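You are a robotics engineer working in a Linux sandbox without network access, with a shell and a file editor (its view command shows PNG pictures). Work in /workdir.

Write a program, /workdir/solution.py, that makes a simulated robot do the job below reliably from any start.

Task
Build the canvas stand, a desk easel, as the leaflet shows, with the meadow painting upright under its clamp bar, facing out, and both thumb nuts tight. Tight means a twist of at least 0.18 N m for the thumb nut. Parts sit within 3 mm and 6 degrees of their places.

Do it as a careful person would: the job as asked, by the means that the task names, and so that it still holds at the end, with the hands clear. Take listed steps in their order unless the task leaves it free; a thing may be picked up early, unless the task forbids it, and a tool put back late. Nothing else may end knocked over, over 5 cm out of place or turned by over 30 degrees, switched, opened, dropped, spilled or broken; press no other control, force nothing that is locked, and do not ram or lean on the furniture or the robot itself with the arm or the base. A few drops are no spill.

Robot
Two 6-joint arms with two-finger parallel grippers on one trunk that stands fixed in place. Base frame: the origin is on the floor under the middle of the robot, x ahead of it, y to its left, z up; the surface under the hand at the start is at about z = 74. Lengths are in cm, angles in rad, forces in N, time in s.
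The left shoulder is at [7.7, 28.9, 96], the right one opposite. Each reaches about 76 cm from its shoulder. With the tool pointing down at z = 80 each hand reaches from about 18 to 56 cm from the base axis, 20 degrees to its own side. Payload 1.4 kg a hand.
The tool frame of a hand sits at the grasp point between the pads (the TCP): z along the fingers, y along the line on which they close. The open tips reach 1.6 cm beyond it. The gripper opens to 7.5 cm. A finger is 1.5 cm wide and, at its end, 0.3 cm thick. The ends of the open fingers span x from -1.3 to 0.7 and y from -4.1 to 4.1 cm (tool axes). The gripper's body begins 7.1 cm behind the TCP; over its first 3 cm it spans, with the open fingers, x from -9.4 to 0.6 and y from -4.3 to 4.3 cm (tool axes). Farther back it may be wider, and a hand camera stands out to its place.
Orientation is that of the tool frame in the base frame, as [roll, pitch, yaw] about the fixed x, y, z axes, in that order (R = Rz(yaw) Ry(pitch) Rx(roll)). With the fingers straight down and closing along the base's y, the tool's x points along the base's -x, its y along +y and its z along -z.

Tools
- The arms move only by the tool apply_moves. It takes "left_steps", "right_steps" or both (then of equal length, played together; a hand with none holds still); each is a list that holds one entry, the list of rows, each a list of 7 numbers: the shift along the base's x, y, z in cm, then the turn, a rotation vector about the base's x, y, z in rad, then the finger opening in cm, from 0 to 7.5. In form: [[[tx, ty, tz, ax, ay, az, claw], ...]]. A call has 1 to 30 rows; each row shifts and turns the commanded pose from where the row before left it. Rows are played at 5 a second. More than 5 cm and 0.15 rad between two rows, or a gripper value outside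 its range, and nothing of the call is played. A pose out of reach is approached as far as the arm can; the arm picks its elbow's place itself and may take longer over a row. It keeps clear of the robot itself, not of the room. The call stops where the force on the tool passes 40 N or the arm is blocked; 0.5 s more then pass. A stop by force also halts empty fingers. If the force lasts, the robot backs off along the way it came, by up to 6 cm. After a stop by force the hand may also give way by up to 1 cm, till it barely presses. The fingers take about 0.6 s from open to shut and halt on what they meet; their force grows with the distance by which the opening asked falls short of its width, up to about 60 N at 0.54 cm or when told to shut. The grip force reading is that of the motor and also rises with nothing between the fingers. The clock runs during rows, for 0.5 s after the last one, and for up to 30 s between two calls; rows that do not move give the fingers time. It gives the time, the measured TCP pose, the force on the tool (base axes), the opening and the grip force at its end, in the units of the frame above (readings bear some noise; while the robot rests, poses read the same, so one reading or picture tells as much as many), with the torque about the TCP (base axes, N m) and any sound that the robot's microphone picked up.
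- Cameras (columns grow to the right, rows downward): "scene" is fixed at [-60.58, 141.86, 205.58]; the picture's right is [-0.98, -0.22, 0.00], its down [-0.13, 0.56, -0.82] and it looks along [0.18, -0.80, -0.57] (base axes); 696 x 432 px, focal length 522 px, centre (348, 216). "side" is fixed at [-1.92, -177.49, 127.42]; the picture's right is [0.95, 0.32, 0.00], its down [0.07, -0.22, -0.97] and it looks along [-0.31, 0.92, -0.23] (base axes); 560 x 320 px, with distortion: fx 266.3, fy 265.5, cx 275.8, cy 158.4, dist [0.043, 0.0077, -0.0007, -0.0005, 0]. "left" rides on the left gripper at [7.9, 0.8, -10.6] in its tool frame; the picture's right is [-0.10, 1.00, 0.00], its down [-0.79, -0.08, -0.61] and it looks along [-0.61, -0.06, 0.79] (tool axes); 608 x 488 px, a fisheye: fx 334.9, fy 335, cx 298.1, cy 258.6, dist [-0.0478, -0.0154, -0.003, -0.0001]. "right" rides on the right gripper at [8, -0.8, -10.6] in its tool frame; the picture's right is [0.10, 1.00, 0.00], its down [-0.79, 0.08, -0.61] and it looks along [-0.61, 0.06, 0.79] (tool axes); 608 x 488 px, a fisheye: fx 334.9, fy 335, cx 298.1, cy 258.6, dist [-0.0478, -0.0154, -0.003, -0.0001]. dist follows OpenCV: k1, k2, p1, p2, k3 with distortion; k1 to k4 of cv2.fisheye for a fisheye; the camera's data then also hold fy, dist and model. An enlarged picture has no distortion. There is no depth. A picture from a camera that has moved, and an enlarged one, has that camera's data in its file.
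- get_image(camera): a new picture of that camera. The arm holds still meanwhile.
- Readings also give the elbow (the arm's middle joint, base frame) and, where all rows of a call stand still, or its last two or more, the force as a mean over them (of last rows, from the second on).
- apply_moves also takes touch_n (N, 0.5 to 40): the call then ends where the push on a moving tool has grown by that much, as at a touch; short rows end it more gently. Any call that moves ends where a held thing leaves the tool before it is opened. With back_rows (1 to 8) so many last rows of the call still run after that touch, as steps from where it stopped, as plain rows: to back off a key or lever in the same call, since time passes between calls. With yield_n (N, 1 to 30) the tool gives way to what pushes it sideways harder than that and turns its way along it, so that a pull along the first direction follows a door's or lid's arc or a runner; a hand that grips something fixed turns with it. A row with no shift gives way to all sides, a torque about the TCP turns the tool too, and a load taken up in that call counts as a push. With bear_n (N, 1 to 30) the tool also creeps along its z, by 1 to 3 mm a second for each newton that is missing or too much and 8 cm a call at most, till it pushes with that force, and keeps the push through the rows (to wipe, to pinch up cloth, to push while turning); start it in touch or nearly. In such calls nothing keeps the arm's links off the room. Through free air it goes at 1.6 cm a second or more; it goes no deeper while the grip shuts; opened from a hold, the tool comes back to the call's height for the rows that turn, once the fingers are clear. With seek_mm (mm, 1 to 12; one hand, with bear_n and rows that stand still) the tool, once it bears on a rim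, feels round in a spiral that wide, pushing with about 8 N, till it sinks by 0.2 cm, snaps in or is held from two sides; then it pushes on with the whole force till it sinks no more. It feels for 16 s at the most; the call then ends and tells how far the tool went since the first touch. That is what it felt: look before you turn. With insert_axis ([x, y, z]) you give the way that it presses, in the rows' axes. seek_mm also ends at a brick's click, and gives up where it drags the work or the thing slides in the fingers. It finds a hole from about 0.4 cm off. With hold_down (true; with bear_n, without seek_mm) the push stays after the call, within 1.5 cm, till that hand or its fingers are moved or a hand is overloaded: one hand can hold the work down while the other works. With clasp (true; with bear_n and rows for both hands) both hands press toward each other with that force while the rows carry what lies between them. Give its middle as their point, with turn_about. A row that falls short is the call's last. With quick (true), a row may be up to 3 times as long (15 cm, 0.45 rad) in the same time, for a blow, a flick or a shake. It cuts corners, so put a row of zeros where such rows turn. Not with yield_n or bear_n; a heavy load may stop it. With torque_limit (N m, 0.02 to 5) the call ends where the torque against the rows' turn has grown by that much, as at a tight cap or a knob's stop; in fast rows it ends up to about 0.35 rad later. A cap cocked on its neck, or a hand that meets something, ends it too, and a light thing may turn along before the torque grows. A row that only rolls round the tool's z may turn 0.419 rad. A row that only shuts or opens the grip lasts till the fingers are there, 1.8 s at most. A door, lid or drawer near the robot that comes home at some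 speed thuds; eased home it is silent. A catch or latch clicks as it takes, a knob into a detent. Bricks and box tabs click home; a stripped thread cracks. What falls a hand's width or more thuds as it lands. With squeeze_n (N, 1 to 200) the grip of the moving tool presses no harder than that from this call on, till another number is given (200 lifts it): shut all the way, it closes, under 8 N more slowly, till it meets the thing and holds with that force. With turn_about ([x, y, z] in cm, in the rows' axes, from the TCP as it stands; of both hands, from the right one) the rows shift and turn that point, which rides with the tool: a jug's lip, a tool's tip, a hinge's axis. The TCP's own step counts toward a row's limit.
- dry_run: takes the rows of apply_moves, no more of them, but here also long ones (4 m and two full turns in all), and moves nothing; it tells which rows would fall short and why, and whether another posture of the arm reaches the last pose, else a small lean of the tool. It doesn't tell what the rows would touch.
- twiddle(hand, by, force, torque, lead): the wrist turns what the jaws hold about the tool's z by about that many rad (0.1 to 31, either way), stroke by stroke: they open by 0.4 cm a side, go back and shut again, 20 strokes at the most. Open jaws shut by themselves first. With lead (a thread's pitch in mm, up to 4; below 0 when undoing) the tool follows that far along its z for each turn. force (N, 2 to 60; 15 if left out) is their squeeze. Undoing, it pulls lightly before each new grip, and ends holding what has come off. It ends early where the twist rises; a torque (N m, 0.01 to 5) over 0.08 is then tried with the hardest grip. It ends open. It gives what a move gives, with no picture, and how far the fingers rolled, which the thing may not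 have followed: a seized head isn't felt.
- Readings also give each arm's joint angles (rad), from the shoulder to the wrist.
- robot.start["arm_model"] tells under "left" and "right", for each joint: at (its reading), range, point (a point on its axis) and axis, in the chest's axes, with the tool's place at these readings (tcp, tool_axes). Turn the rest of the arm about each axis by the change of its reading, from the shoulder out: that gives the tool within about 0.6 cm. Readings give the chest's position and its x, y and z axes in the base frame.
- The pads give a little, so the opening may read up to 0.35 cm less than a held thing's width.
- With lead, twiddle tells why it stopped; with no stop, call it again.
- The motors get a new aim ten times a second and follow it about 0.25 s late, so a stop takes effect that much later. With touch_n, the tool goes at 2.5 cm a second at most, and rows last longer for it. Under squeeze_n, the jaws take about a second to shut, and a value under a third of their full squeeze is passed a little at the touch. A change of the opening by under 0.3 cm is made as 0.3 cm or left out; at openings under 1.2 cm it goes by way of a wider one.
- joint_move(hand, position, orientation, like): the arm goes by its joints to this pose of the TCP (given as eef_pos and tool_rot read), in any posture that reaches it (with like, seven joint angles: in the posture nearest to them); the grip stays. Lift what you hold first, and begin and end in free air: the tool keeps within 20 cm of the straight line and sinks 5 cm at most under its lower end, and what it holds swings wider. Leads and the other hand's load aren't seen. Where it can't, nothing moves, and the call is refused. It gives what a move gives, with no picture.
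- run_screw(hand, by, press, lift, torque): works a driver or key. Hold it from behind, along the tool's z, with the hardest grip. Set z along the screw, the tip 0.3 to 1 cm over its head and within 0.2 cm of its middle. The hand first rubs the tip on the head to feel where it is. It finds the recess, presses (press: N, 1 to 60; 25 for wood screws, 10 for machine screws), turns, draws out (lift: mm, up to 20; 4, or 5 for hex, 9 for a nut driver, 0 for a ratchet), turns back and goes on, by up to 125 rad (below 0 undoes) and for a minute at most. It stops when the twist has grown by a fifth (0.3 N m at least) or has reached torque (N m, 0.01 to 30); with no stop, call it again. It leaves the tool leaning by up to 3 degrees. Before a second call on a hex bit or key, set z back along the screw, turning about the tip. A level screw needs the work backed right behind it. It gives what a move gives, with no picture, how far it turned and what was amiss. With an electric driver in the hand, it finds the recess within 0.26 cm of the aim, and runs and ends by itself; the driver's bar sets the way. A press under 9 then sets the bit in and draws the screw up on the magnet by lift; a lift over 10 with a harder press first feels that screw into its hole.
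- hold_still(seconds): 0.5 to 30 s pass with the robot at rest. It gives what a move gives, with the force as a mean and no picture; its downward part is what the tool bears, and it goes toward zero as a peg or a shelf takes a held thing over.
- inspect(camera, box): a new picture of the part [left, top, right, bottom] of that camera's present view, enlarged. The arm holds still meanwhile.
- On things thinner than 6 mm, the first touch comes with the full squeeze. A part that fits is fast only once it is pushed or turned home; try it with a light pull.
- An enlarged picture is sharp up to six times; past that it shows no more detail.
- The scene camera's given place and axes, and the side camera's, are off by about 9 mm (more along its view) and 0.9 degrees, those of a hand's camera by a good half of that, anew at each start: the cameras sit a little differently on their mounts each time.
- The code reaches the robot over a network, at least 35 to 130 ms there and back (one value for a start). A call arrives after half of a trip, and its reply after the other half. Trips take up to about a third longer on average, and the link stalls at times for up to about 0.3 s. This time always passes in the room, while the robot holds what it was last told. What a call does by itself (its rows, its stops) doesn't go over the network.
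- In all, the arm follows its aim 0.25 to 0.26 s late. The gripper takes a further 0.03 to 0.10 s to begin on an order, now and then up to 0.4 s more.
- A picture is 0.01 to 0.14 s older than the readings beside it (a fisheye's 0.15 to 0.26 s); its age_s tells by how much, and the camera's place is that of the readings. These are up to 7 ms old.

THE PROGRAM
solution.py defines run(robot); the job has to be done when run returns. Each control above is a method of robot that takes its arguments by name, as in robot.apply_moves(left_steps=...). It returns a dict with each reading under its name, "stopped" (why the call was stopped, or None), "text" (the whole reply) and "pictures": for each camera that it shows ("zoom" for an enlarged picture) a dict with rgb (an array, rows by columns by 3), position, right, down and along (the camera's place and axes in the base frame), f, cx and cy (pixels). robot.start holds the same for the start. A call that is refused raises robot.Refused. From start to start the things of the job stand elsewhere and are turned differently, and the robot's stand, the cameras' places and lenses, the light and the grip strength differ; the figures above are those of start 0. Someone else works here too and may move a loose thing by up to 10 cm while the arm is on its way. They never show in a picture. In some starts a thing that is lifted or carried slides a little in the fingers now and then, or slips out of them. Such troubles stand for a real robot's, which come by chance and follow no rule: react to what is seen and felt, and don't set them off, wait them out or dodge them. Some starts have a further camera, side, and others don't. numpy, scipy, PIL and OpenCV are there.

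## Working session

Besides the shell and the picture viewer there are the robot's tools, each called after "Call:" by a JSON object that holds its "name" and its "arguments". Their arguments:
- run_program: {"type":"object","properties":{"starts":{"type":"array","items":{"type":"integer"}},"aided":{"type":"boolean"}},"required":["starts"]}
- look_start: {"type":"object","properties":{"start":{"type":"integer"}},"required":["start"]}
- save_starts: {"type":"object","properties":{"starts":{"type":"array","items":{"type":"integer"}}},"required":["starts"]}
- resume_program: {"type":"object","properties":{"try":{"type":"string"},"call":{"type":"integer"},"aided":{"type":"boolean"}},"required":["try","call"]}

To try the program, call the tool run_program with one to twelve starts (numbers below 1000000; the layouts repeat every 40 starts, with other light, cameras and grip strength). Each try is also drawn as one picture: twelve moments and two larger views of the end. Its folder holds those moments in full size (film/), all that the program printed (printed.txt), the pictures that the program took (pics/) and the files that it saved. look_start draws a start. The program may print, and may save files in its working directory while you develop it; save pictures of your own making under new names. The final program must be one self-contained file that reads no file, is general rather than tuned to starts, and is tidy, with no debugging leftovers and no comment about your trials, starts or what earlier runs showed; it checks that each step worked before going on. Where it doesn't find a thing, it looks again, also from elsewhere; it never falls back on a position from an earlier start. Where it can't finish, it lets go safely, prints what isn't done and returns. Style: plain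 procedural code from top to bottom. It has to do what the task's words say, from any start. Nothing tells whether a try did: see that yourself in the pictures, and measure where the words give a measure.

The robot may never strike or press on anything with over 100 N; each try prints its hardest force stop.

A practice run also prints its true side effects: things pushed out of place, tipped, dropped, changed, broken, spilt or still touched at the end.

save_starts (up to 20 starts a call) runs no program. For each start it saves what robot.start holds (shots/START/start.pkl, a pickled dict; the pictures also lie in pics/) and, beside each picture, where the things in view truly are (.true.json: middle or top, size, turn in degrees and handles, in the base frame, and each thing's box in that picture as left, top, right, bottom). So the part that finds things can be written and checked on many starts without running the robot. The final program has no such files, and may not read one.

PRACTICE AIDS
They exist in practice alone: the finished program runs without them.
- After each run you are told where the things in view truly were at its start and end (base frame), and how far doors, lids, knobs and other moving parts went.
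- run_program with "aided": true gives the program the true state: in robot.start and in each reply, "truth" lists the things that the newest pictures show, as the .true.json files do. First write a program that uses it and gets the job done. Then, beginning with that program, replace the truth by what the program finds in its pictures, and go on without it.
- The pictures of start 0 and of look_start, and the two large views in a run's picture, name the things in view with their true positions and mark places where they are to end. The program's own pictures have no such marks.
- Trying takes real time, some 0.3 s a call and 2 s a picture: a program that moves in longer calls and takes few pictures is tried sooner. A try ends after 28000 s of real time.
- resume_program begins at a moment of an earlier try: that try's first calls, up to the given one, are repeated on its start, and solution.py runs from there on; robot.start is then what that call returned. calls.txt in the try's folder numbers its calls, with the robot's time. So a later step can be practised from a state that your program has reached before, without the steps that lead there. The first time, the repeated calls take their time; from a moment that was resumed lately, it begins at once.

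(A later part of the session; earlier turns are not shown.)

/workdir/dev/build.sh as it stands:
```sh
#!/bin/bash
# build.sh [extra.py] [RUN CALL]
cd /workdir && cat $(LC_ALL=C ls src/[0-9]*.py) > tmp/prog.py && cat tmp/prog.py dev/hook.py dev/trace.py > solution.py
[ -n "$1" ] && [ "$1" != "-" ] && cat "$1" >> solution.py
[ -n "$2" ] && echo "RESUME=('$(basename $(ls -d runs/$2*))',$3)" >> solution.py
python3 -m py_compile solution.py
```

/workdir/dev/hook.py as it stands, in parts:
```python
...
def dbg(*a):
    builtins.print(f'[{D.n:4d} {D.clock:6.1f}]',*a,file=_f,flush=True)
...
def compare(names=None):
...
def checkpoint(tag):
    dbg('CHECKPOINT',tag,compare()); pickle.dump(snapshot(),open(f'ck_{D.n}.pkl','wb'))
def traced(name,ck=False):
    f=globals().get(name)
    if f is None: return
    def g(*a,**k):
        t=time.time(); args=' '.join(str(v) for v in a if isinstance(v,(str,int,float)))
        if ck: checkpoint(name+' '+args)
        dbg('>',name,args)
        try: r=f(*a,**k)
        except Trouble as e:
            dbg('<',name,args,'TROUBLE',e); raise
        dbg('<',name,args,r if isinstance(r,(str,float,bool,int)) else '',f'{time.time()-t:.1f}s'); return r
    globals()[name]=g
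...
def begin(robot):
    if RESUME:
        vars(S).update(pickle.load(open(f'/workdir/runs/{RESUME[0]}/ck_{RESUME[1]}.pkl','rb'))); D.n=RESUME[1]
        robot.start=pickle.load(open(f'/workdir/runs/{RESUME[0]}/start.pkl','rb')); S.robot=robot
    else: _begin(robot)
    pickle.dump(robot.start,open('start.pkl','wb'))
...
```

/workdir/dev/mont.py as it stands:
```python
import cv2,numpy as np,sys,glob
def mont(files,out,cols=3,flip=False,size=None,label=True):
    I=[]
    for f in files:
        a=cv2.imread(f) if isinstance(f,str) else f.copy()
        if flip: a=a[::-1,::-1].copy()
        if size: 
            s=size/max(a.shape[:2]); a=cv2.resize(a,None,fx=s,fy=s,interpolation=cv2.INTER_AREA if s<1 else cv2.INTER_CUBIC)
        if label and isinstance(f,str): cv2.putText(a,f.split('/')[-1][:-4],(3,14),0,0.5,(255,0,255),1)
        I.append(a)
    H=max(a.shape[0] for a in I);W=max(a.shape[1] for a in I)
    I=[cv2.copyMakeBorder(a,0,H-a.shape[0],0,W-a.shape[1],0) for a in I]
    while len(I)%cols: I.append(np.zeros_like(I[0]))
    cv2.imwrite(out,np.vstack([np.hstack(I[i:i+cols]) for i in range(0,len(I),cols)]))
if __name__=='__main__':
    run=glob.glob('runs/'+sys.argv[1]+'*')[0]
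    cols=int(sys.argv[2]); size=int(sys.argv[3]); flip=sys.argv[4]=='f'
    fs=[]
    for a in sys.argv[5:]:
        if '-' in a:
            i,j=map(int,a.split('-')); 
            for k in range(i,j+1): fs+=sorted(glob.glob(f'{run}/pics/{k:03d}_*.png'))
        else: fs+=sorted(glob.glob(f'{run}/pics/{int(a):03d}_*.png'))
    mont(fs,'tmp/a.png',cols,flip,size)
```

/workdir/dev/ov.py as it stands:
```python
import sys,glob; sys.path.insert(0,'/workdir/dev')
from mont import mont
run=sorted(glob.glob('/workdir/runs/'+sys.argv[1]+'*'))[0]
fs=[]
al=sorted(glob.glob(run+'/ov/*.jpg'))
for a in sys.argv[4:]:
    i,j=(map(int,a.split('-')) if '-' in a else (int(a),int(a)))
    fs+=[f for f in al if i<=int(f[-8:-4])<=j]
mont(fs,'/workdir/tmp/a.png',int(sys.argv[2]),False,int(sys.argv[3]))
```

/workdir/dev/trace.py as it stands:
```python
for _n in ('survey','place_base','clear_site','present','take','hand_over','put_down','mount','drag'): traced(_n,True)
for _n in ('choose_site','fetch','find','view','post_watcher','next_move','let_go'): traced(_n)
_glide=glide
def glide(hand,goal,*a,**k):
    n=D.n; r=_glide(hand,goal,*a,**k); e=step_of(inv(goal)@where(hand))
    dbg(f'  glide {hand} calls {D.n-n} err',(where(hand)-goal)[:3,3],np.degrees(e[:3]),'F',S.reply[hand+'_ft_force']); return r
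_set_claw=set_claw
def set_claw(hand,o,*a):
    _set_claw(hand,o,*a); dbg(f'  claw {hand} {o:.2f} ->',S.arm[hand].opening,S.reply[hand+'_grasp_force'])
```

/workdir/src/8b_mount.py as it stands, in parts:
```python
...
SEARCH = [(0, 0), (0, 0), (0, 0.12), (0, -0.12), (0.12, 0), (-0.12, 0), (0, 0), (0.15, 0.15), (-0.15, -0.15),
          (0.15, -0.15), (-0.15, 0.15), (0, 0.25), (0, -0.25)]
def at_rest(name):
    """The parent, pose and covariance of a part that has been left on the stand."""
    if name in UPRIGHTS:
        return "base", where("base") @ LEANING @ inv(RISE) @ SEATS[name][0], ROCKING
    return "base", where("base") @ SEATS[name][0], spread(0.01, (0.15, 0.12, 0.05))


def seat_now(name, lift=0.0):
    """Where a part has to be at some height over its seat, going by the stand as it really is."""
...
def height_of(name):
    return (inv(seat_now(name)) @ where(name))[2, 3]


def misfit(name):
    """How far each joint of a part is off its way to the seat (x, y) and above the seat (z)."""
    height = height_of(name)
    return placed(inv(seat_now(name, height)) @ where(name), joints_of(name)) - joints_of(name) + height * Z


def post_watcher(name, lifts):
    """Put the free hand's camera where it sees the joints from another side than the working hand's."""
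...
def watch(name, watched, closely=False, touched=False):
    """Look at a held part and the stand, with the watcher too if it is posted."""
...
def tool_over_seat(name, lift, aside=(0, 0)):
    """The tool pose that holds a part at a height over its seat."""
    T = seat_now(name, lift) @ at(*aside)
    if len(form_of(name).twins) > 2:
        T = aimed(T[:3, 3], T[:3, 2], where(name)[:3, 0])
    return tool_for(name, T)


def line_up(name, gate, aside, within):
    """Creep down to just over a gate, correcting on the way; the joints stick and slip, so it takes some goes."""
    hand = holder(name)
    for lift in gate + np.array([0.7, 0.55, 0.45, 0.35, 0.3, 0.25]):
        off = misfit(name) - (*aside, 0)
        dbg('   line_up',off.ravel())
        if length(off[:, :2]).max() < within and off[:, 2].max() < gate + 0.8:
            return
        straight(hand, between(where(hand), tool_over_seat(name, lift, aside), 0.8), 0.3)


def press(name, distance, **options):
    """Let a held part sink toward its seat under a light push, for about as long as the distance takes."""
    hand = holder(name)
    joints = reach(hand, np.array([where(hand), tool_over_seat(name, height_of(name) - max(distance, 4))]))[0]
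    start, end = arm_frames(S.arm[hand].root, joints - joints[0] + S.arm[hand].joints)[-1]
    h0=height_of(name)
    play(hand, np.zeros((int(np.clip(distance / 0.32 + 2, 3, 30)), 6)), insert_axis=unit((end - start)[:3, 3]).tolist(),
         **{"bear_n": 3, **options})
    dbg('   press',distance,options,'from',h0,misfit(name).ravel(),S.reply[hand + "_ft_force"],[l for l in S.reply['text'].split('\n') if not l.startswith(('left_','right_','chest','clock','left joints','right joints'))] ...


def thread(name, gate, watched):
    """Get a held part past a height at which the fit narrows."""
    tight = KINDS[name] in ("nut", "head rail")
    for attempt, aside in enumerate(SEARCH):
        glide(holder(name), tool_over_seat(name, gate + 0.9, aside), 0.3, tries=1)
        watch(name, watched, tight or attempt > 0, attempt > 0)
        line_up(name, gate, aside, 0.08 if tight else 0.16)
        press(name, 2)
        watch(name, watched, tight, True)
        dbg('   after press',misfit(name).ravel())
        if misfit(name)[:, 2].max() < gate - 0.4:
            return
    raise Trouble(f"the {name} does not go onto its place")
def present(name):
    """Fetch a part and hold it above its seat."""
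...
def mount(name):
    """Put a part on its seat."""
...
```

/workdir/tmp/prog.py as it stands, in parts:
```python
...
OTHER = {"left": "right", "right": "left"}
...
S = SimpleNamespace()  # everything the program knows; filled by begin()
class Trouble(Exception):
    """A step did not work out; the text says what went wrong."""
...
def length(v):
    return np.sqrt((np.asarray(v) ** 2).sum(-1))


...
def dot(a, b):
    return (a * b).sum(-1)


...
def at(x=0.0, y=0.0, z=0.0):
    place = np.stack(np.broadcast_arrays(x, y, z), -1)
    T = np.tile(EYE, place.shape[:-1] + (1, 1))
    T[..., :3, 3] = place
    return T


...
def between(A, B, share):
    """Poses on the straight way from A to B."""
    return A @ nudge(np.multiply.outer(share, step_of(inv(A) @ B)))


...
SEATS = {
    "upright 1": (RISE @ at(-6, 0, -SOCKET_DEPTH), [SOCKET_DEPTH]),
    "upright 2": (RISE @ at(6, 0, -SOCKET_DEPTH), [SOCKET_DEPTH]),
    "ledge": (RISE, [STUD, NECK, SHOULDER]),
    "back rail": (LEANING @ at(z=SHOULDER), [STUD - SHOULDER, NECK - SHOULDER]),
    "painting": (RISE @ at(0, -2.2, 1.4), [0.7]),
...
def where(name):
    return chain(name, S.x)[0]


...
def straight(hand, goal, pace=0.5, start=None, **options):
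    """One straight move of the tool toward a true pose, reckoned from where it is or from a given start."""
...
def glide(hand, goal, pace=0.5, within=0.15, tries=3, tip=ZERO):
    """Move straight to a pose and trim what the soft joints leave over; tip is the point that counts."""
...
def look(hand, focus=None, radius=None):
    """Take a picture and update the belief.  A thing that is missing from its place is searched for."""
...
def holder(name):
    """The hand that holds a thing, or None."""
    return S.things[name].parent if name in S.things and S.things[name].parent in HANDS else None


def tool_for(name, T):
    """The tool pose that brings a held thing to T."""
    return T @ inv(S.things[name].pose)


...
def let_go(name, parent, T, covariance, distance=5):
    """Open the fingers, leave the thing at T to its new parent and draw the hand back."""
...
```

```bash
cd /workdir; sed -n '/^def line_up/,/^def begin/p' runs/013_start0/solution.py; grep -e sink -e line_up -e 'after' -e seated -e '> mount' runs/013_start0/dbg.txt | cut -c1-170 | head -70
```

```text
[ 220  326.4]    sink 3.73 lag -0.06 push 0.3 [0.02 0.04 3.67] [-1.1, -0.9, 0.4]
[ 221  327.5]    sink 3.27 lag 0.12 push 2.2 [-0.01 -0.04  3.38] [-0.3, -0.8, 2.5]
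[ 222  328.7]    sink 2.8 lag -0.01 push 0.6 [0.02 0.03 2.79] [1.1, -0.3, 1.1]
[ 227  331.5]    after sink True [-0.05 -0.    2.86]
[ 228  334.2]    sink 0.5 lag -0.0 push -1.3 [-0.09 -0.1   0.5 ] [-0.3, -2.8, -0.3]
[ 229  335.4]    sink 0.13 lag 0.01 push 1.4 [-0.07 -0.02  0.14] [0.0, 0.3, 1.2]
[ 230  336.3]    sink -0.23 lag 0.14 push 5.4 [-0.08  0.01 -0.09] [-1.4, -2.9, 5.0]
[ 231  337.3]    sink -0.6 lag 0.46 push 8.9 [ 0.22  0.02 -0.14] [-4.6, -6.6, 8.0]
[ 237  341.2]    seated [-0.08 -0.02  0.06]
[ 243  348.1] > mount upright 2
[ 327  471.5]    sink 3.68 lag 0.15 push 1.7 [-0.07  0.    3.83] [-0.3, 0.1, 1.4]
[ 328  472.7]    sink 3.24 lag 0.17 push 0.9 [-0.06  0.06  3.41] [-0.3, 0.6, 0.6]
[ 329  473.9]    sink 2.8 lag 0.27 push 0.9 [-0.05  0.12  3.07] [-0.4, -0.5, 0.6]
[ 334  476.5]    after sink True [0.17 0.08 3.07]
[ 335  479.4]    sink 0.5 lag 0.01 push 0.7 [0.09 0.1  0.51] [-0.4, -0.4, 1.2]
[ 336  480.6]    sink 0.14 lag 0.25 push 3.6 [-0.05  0.11  0.39] [-3.7, 3.1, 4.3]
[ 337  481.5]    sink -0.23 lag 0.51 push 11.1 [-0.13  0.1   0.28] [-4.6, 7.0, 11.7]
[ 343  485.3]    seated [0.11 0.02 0.16]
[ 349  492.2] > mount ledge
[ 414  580.0]    sink 19.59 lag 0.39 push 2.7 [ 0.04 -0.1  19.94  0.04 -0.11 20.01] [0.5, 0.2, 1.2]
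[ 415  581.2]    sink 19.15 lag 0.46 push 2.0 [ 0.04 -0.07 19.58  0.04 -0.08 19.63] [-0.1, 0.9, 0.4]
[ 416  582.4]    sink 18.7 lag 0.4 push 1.8 [ 0.03 -0.27 19.07  0.03 -0.35 19.13] [0.3, 0.2, 0.2]
[ 422  585.4]    after sink True [ 0.04 -0.15 19.01  0.04 -0.21 19.05]
[ 423  588.3]    sink 17.55 lag -0.26 push -1.6 [-0.05 -0.07 17.29 -0.05 -0.16 17.29] [-1.5, -1.7, -2.1]
[ 441  602.4]    sink 17.02 lag 0.4 push 2.4 [ 0.01 -0.07 17.39  0.01 -0.05 17.44] [-0.7, 0.4, 0.2]
[ 442  603.3]    sink 16.66 lag 0.47 push 1.8 [-0.07 -0.09 17.1  -0.07 -0.08 17.15] [-0.7, -0.5, -0.4]
[ 443  604.3]    sink 16.3 lag 0.53 push 2.0 [-0.   -0.07 16.79 -0.   -0.06 16.86] [0.6, -0.6, 0.1]
[ 449  607.2]    after sink True [ 0.01  0.02 16.82  0.01  0.03 16.87]
[ 465  620.2]    sink 17.08 lag 0.4 push 1.2 [-0.03 -0.01 17.46 -0.03 -0.01 17.5 ] [0.1, -0.1, -0.6]
[ 466  621.4]    sink 16.69 lag 0.24 push 2.2 [-0.12 -0.05 16.93 -0.12 -0.07 16.93] [-0.2, -0.7, 0.4]
[ 467  622.5]    sink 16.3 lag 0.54 push 2.0 [-0.06 -0.21 16.81 -0.06 -0.25 16.87] [0.3, 0.6, 0.3]
[ 474  626.9]    after sink False [ 0.01 -0.09 17.    0.01 -0.14 17.02]
[ 491  642.3]    sink 17.12 lag 0.26 push 2.0 [ 0.02  0.19 17.36  0.02  0.2  17.4 ] [0.6, 0.5, 0.1]
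[ 492  643.4]    sink 16.71 lag 0.48 push 2.5 [ 0.01  0.11 17.17  0.01  0.1  17.22] [-0.6, 0.0, 0.4]
[ 493  644.6]    sink 16.3 lag 0.6 push 2.5 [ 0.11 -0.03 16.84  0.11 -0.07 16.95] [0.7, 0.9, 0.6]
[ 500  648.7]    after sink False [ 0.11  0.01 17.08  0.11 -0.03 17.19]
[ 518  664.4]    sink 17.06 lag 0.18 push 1.1 [-0.13 -0.34 17.27 -0.13 -0.41 17.23] [-0.5, -0.1, 0.1]
[ 519  665.6]    sink 16.68 lag -0.02 push 1.6 [-0.24 -0.18 16.69 -0.24 -0.23 16.63] [0.5, 0.7, 0.8]
[ 520  666.8]    sink 16.3 lag 0.09 push 1.5 [-0.24 -0.14 16.42 -0.24 -0.2  16.35] [-1.4, -0.5, 0.4]
[ 526  669.8]    after sink True [-0.22  0.02 16.39 -0.22  0.01 16.32]
[ 527  673.2]    sink 13.85 lag -0.18 push 0.6 [ 0.03 -0.18 13.72  0.03 -0.22 13.64] [-0.9, -0.2, 0.7]
[ 528  675.0]    sink 11.35 lag -0.23 push 0.8 [ 0.14 -0.22 11.15  0.13 -0.24 11.09] [0.4, -0.1, 1.1]
[ 529  676.8]    sink 8.85 lag -0.4 push -0.2 [-0.16 -0.18  8.5  -0.16 -0.2   8.4 ] [1.0, -0.2, 0.2]
[ 537  682.8]    sink 8.29 lag 0.28 push 2.2 [ 0.1  -0.04  8.55  0.1  -0.    8.61] [-2.7, -1.8, -0.6]
[ 538  683.8]    sink 7.95 lag 0.29 push 2.1 [ 0.14 -0.07  8.21  0.14 -0.04  8.27] [-1.1, -1.6, -0.4]
[ 539  684.8]    sink 7.6 lag 0.41 push 3.1 [ 0.21 -0.07  7.97  0.21 -0.04  8.05] [-0.7, -0.9, 0.7]
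[ 545  687.9]    after sink True [ 0.06 -0.06  8.03  0.06 -0.03  8.09]
[ 546  690.9]    sink 5.54 lag 0.06 push -0.2 [0.04 0.02 5.59 0.04 0.03 5.6 ] [-1.6, -2.3, 0.6]
[ 547  692.7]    sink 3.02 lag -0.14 push 0.8 [ 0.05 -0.01  2.88  0.05 -0.06  2.89] [-3.0, -2.7, 1.3]
[ 548  694.5]    sink 0.5 lag -0.19 push -0.3 [0.04 0.13 0.33 0.04 0.09 0.3 ] [-2.6, -3.2, 0.3]
[ 549  695.6]    sink -0.14 lag 0.15 push -0.9 [-0.03 -0.05  0.   -0.03 -0.07  0.01] [-1.4, -1.5, -0.4]
[ 550  696.8]    sink -0.6 lag 0.51 push 3.6 [-0.    0.09 -0.15 -0.    0.17 -0.03] [-3.0, -3.7, 3.9]
[ 557  700.6]    seated [ 0.05  0.04 -0.06  0.05  0.1   0.15]
[ 563  707.8] > mount back rail
[ 625  791.4]    sink 11.25 lag -0.16 push 0.1 [-0.13  0.14 11.13 -0.13  0.14 11.04] [1.2, 1.6, 0.1]
[ 626  792.6]    sink 10.77 lag 0.02 push 0.7 [-0.13  0.11 10.83 -0.13  0.1  10.76] [0.8, 0.0, 0.6]
[ 627  793.8]    sink 10.3 lag -0.1 push -0.1 [-0.15  0.11 10.24 -0.15  0.09 10.15] [-0.4, -0.1, -0.4]
[ 633  796.7]    after sink True [-0.07  0.19 10.25 -0.07  0.19 10.2 ]
[ 634  799.3]    sink 9.15 lag 0.15 push 1.6 [ 0.05 -0.06  9.28  0.05 -0.06  9.33] [-1.1, 1.4, 1.4]
[ 641  804.5]    sink 8.83 lag 0.02 push -1.4 [-0.03 -0.21  8.84 -0.03 -0.22  8.86] [-2.0, -2.1, -1.3]
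[ 642  805.6]    sink 8.36 lag 0.03 push -0.1 [-0.1  -0.1   8.41 -0.1  -0.1   8.37] [-0.5, 0.5, 0.4]
[ 643  806.8]    sink 7.9 lag -0.09 push -0.1 [-0.04 -0.06  7.84 -0.04 -0.05  7.79] [0.2, 0.9, 0.5]
[ 649  809.5]    after sink True [-0.02 -0.06  7.93 -0.02 -0.1   7.78]
[ 650  813.1]    sink 5.4 lag -0.11 push -0.1 [-0.09 -0.13  5.29 -0.09 -0.17  5.3 ] [-0.9, -1.3, -0.3]
[ 651  814.9]    sink 2.95 lag -0.0 push 1.4 [-0.03 -0.04  2.95 -0.03 -0.09  2.96] [-0.2, 0.1, 1.4]
[ 652  816.6]    sink 0.5 lag -0.16 push 1.5 [-0.11 -0.01  0.34 -0.11 -0.06  0.33] [-1.1, -0.3, 1.3]
[ 653  817.8]    sink -0.13 lag 0.21 push -0.5 [-0.01 -0.03  0.07 -0.01 -0.08  0.09] [-1.3, 0.0, 0.7]
[ 654  818.9]    sink -0.6 lag 0.52 push 2.3 [ 0.04 -0.16 -0.13  0.04 -0.19 -0.03] [-2.1, -2.7, 3.5]
[ 661  822.9]    seated [ 0.09 -0.11 -0.    0.09 -0.05  0.25]
```

```bash
cd /workdir; sed -n '/^def tool_over_seat/,/^def begin/p' runs/013_start0/solution.py | head -100; python3 dev/ov.py 017 3 600 718-734
```

```text
def tool_over_seat(name, lift, aside=(0, 0)):
    """The tool pose that holds a part at a height over its seat."""
    T = seat_now(name, lift) @ at(*aside)
    if len(form_of(name).twins) > 2:
        T = aimed(T[:3, 3], T[:3, 2], where(name)[:3, 0])
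    return tool_for(name, T)


def steer(name, lift, aside, within):
    """Bring a held part to a height over its seat; the joints stick and slip, so it may take some goes.
    Tells whether it was there already."""
    hand = holder(name)
    for attempt in range(6):
        off = misfit(name) - (*aside, lift)
        if length(off[:, :2]).max() < within * (1 + attempt / 5) and np.abs(off[:, 2]).max() < 0.25:
            return attempt == 0
        straight(hand, between(where(hand), tool_over_seat(name, lift, aside), 1 if np.abs(off).max() > 0.4 else 0.7), 0.3)
    return False


def sink(name, lift, aside=(0, 0), stride=0.5):
    """Lower a held part to a height over its seat, or until something holds it up; then ease the push.
    The command runs along the ideal way, so that no force builds up against the guides."""
    hand, height = holder(name), misfit(name)[:, 2].mean()
    aim, axis, free = where(hand), seat_now(name)[:3, 2], np.array(S.reply[hand + "_ft_force"])
    for level in np.linspace(height, lift, int(abs(height - lift) / stride) + 2)[1:]:
        goal = tool_over_seat(name, level, aside)
        if straight(hand, goal, 0.15 * stride + 0.05, aim, touch_n=14):
            return False
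        aim, lag = goal, misfit(name)[:, 2].mean() - level
        push = dot(S.reply[hand + "_ft_force"] - free, axis)
        dbg('   sink',round(level,2),'lag',round(lag,2),'push',round(push,1),misfit(name).ravel(),S.reply[hand + "_ft_force"])
        if lag + 0.06 * push > 0.65:
            straight(hand, where(hand), start=aim)
            return False
    return True


def thread(name, gate, watched):
    """Get a held part past a height at which the fit narrows."""
    within = 0.08 if KINDS[name] in ("nut", "head rail") else 0.13
    for aside in SEARCH:
        for _ in range(4):
            if steer(name, gate + 0.45, aside, within) and _:
                break
            watch(name, watched)
            dbg('   watched',misfit(name).ravel())
        free = sink(name, max(gate - 0.8, 0), aside)
        watch(name, watched, True)
        dbg('   after sink',free,misfit(name).ravel())
        if misfit(name)[:, 2].max() < gate - (0.3 if free else 0.45):
            return
        straight(holder(name), tool_for(name, where(name) @ at(z=0.7)), 0.3)
    raise Trouble(f"the {name} does not go onto its place")


def present(name):
    """Fetch a part and hold it above its seat."""
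    def use(hand, grips):
        return seat_cost(hand, name, where("base"), layout(name), grips)

    fetch(name, use)
    hand = holder(name)
    retwin(name, inv(form_of(name).twins[use(hand, present_grip(name)).argmin()]))
    travel(hand, reach(hand, tool_for(name, where("base") @ SEATS[name][0] @ seat_path(name)[-1]))[0])
    look(hand)


def mount(name):
    """Put a part on its seat."""
    present(name)
    hand, gates = holder(name), SEATS[name][1]
    watched = post_watcher(name, [gates[0] + 0.4, gates[0] + 3, gates[0] / 2, 0])
    checkpoint('posted')
    watch(name, watched)
    for gate in gates:
        if gate < gates[0]:
            sink(name, gate + 0.45, stride=3)
        thread(name, gate, watched)
    if misfit(name)[:, 2].mean() > 1:
        sink(name, 0.5, stride=3)
    sink(name, -0.6)
    watch(name, watched, True)
    dbg('   seated',misfit(name).ravel())
    if name in UPRIGHTS:
        let_go(name, "base", where("base") @ LEANING @ inv(RISE) @ SEATS[name][0], ROCKING)
    else:
        let_go(name, "base", where(name) @ at(z=-misfit(name)[:, 2].mean()), spread(0.02, 0.15))
    if watched:
        look(OTHER[hand])
def begin(robot):
```

View /workdir/tmp/a.png

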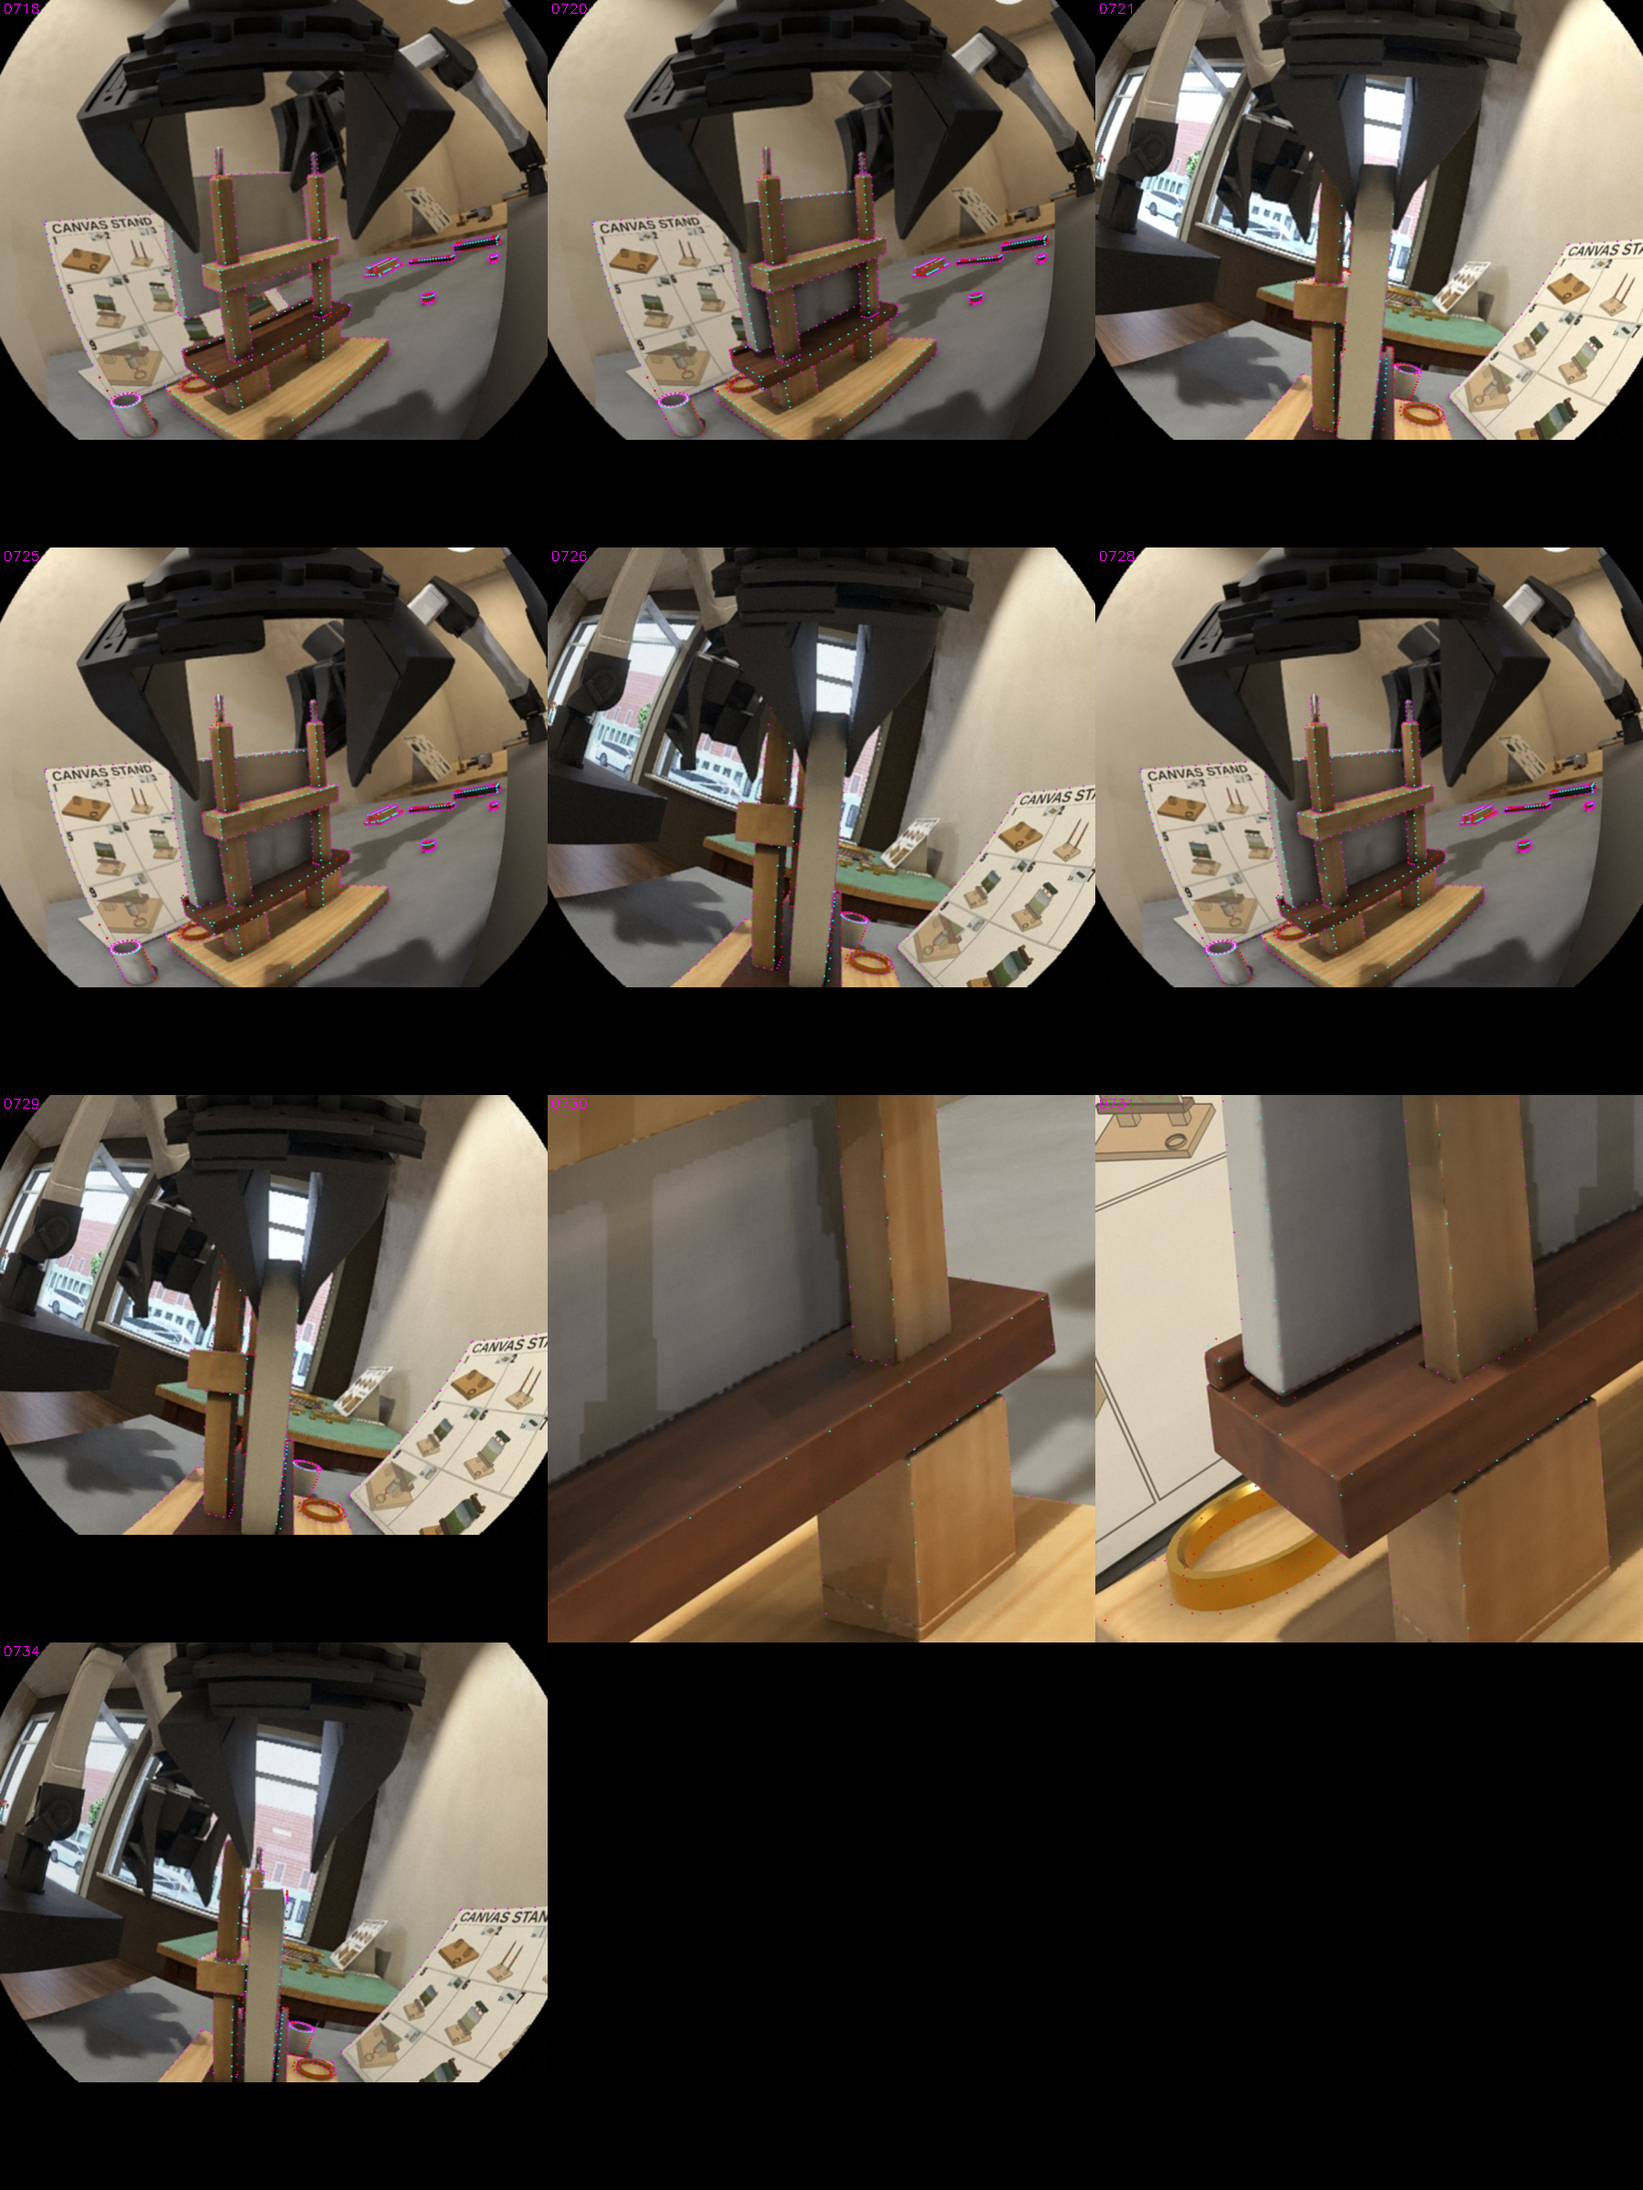

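```bash
cd /workdir; python3 - <<'E'
p='src/8b_mount.py'; s=open(p).read()
i=s.index('def line_up('); j=s.index('def present(')
s=s[:i]+'''def line_up(name, gate, aside, within):
    """Creep down to just over a gate, correcting on the way; the joints stick and slip, so it takes some goes."""
    hand = holder(name)
    for lift in gate + np.array([0.7, 0.55, 0.45, 0.35, 0.3, 0.25, 0.25]):
        off = misfit(name) - (*aside, 0)
        dbg('   line_up',off.ravel())
        if length(off[:, :2]).max() < within and off[:, 2].max() < gate + 0.65:
            return
        lift = min(lift, max(off[:, 2].mean() - 0.1, gate + 0.15))
        straight(hand, between(where(hand), tool_over_seat(name, lift, aside), 0.8), 0.3)


def sink(name, lowest, aside):
    """Lower a held part toward a height over its seat until something holds it up; then ease the push.
    Sideways errors are trimmed only while nothing guides the part, so that no force builds up."""
    hand, level, gates = holder(name), height_of(name), SEATS[name][1]
    aim, axis, free = where(hand), seat_now(name)[:3, 2], np.array(S.reply[hand + "_ft_force"])
    while level > lowest:
        if height_of(name) > gates[0] - 0.1 or name == "painting":
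            aim = between(aim, tool_for(name, where(name) @ at(z=level - height_of(name))), 0.6)
        ahead = max([gate for gate in gates if gate < level + 0.7] + [0])
        stride = np.clip(level - ahead - 0.35, 0.4, 3)
        level, start = level - stride, aim
        aim = tool_over_seat(name, level, aside)
        if straight(hand, aim, 0.15 * stride + 0.05, start, touch_n=14):
            return
        lag, push = height_of(name) - level, dot(S.reply[hand + "_ft_force"] - free, axis)
        dbg('   sink',round(level,2),'lag',round(lag,2),'push',round(push,1),misfit(name).ravel(),S.reply[hand + "_ft_force"])
        if lag + 0.08 * push > 0.95:
            break
    straight(hand, between(aim, where(hand), 0.8), start=aim)


'''+s[j:]
i=s.index('def mount(')
s=s[:i]+'''def mount(name):
    """Put a part on its seat."""
    present(name)
    hand, gates, tight = holder(name), SEATS[name][1], name == "head rail"
    watched, gate = post_watcher(name, [gates[0] + 0.4, gates[0] + 3, gates[0] / 2, 0]), gates[0]
    checkpoint('posted')
    if watched:
        look(OTHER[hand])
    for attempt, aside in enumerate(SEARCH):
        glide(hand, tool_over_seat(name, gate + 1.1, aside), 0.3, tries=1)
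        watch(name, watched, tight or attempt > 0, attempt > 0)
        line_up(name, gate, aside, 0.08 if tight else 0.14)
        sink(name, -1.5, aside)
        watch(name, watched, tight, True)
        off = misfit(name)
        dbg('   after sink',off.ravel())
        if off[:, 2].max() < (0.4 if name != 'clamp bar' else 1) and abs(off[0, 0]) < (0.18 if name == "painting" else 0.5):
            let_go(name, *at_rest(name))
            return
        gate = min([gate for gate in gates if gate > off[:, 2].max() - 0.8] + gates[:1])
    raise Trouble(f"the {name} does not go onto its place")
'''
open(p,'w').write(s)
E
cat > tmp/x3.py <<'E'
def _run(robot):
    begin(robot)
    for n in ('painting','clamp bar','head rail'):
        mount(n); dbg('MOUNTED',n,misfit(n).ravel(),compare())
E
dev/build.sh tmp/x3.py 017 712; ls runs/017_start0/ck*; sed -i 's/ck=False/ck=False/' dev/hook.py
```

```text
runs/017_start0/ck_667.pkl
runs/017_start0/ck_681.pkl
runs/017_start0/ck_697.pkl
runs/017_start0/ck_717.pkl
runs/017_start0/ck_734.pkl
runs/017_start0/ck_744.pkl
runs/017_start0/ck_753.pkl
runs/017_start0/ck_768.pkl
runs/017_start0/ck_878.pkl
```

```bash
cd /workdir; dev/build.sh tmp/x3.py 017 717
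```

```text
(no output)
```

Call:
{"name": "resume_program", "arguments": {"try": "017_start0", "call": 717, "aided": true}}

```text
start 0: the program crashed; ended at 1211 s after 234 calls; force stops 0; side effects: ez head is still touched; picture: runs/018_start0/film.png
truly, at the start (base frame, cm): easel base middle [54.0, -8.5, 77.2], turned -92.0 degrees; easel upright middle [38.0, 9.1, 74.6], turned -107.0 degrees; easel upright middle [36.2, 18.5, 74.6], turned -86.0 degrees; easel ledge middle [37.1, 25.5, 75.0], turned -5.0 degrees; back rail middle [31.3, -21.7, 74.9], turned -67.0 degrees; clamp bar middle [28.9, -45.2, 75.0], turned -11.0 degrees; head rail middle [42.2, -34.9, 74.6], turned -15.0 degrees; poppy meadow painting middle [56.7, -31.8, 81.3], turned -100.0 degrees; small brush cup middle [44.5, 45.2, 76.1], turned 178.0 degrees; thumb nut middle [32.8, -1.1, 74.7], turned -120.0 degrees; thumb nut middle [21.7, -22.9, 74.7], turned -69.0 degrees; canvas rest middle [56.7, -31.8, 75.4], turned -100.0 degrees; leaflet middle [65.3, 27.4, 87.3], turned -79.0 degrees
truly, at the end (base frame, cm): easel base middle [40.5, 28.2, 77.2], turned 90.0 degrees; easel upright middle [36.1, 22.5, 88.0], turned -91.0 degrees; easel upright middle [36.2, 34.4, 88.0], turned 90.0 degrees; easel ledge middle [38.8, 28.3, 81.5], turned 90.0 degrees; back rail middle [35.8, 28.5, 89.3], turned -90.0 degrees; clamp bar middle [35.9, 28.6, 94.9], turned 90.0 degrees; head rail middle [33.6, 28.7, 98.9], turned 95.0 degrees; poppy meadow painting middle [38.2, 28.4, 88.3], turned 90.0 degrees; small brush cup middle [44.5, 45.2, 76.1], turned 178.0 degrees; thumb nut middle [32.8, -1.1, 74.7], turned -120.0 degrees; leaflet middle [65.3,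 27.4, 87.3], turned -79.0 degrees
calls 951 clock 1208.8 real 509
Traceback (most recent call last):
  File "solution.py", line 2007, in run
    try: _run(Proxy(robot))
         ~~~~^^^^^^^^^^^^^^
  File "solution.py", line 2025, in _run
    mount(n); dbg('MOUNTED',n,misfit(n).ravel(),compare())
    ~~~~~^^^
  File "solution.py", line 1993, in g
    try: r=f(*a,**k)
           ~^^^^^^^^
  File "solution.py", line 1888, in mount
    glide(hand, tool_over_seat(name, gate + 1.1, aside), 0.3, tries=1)
    ~~~~~^^^^^^^^^^^^^^^^^^^^^^^^^^^^^^^^^^^^^^^^^^^^^^^^^^^^^^^^^^^^^
  File "solution.py", line 2017, in glide
    n=D.n; r=_glide(hand,goal,*a,**k); e=step_of(inv(goal)@where(hand))
             ~~~~~~^^^^^^^^^^^^^^^^^^
  File "solution.py", line 1289, in glide
    stopped = straight(hand, goal, pace)
  File "solution.py", line 1282, in straight
    raise Trouble(f"the {hand} hand cannot reach there")
<run_path>.Trouble: the right hand cannot reach there
```

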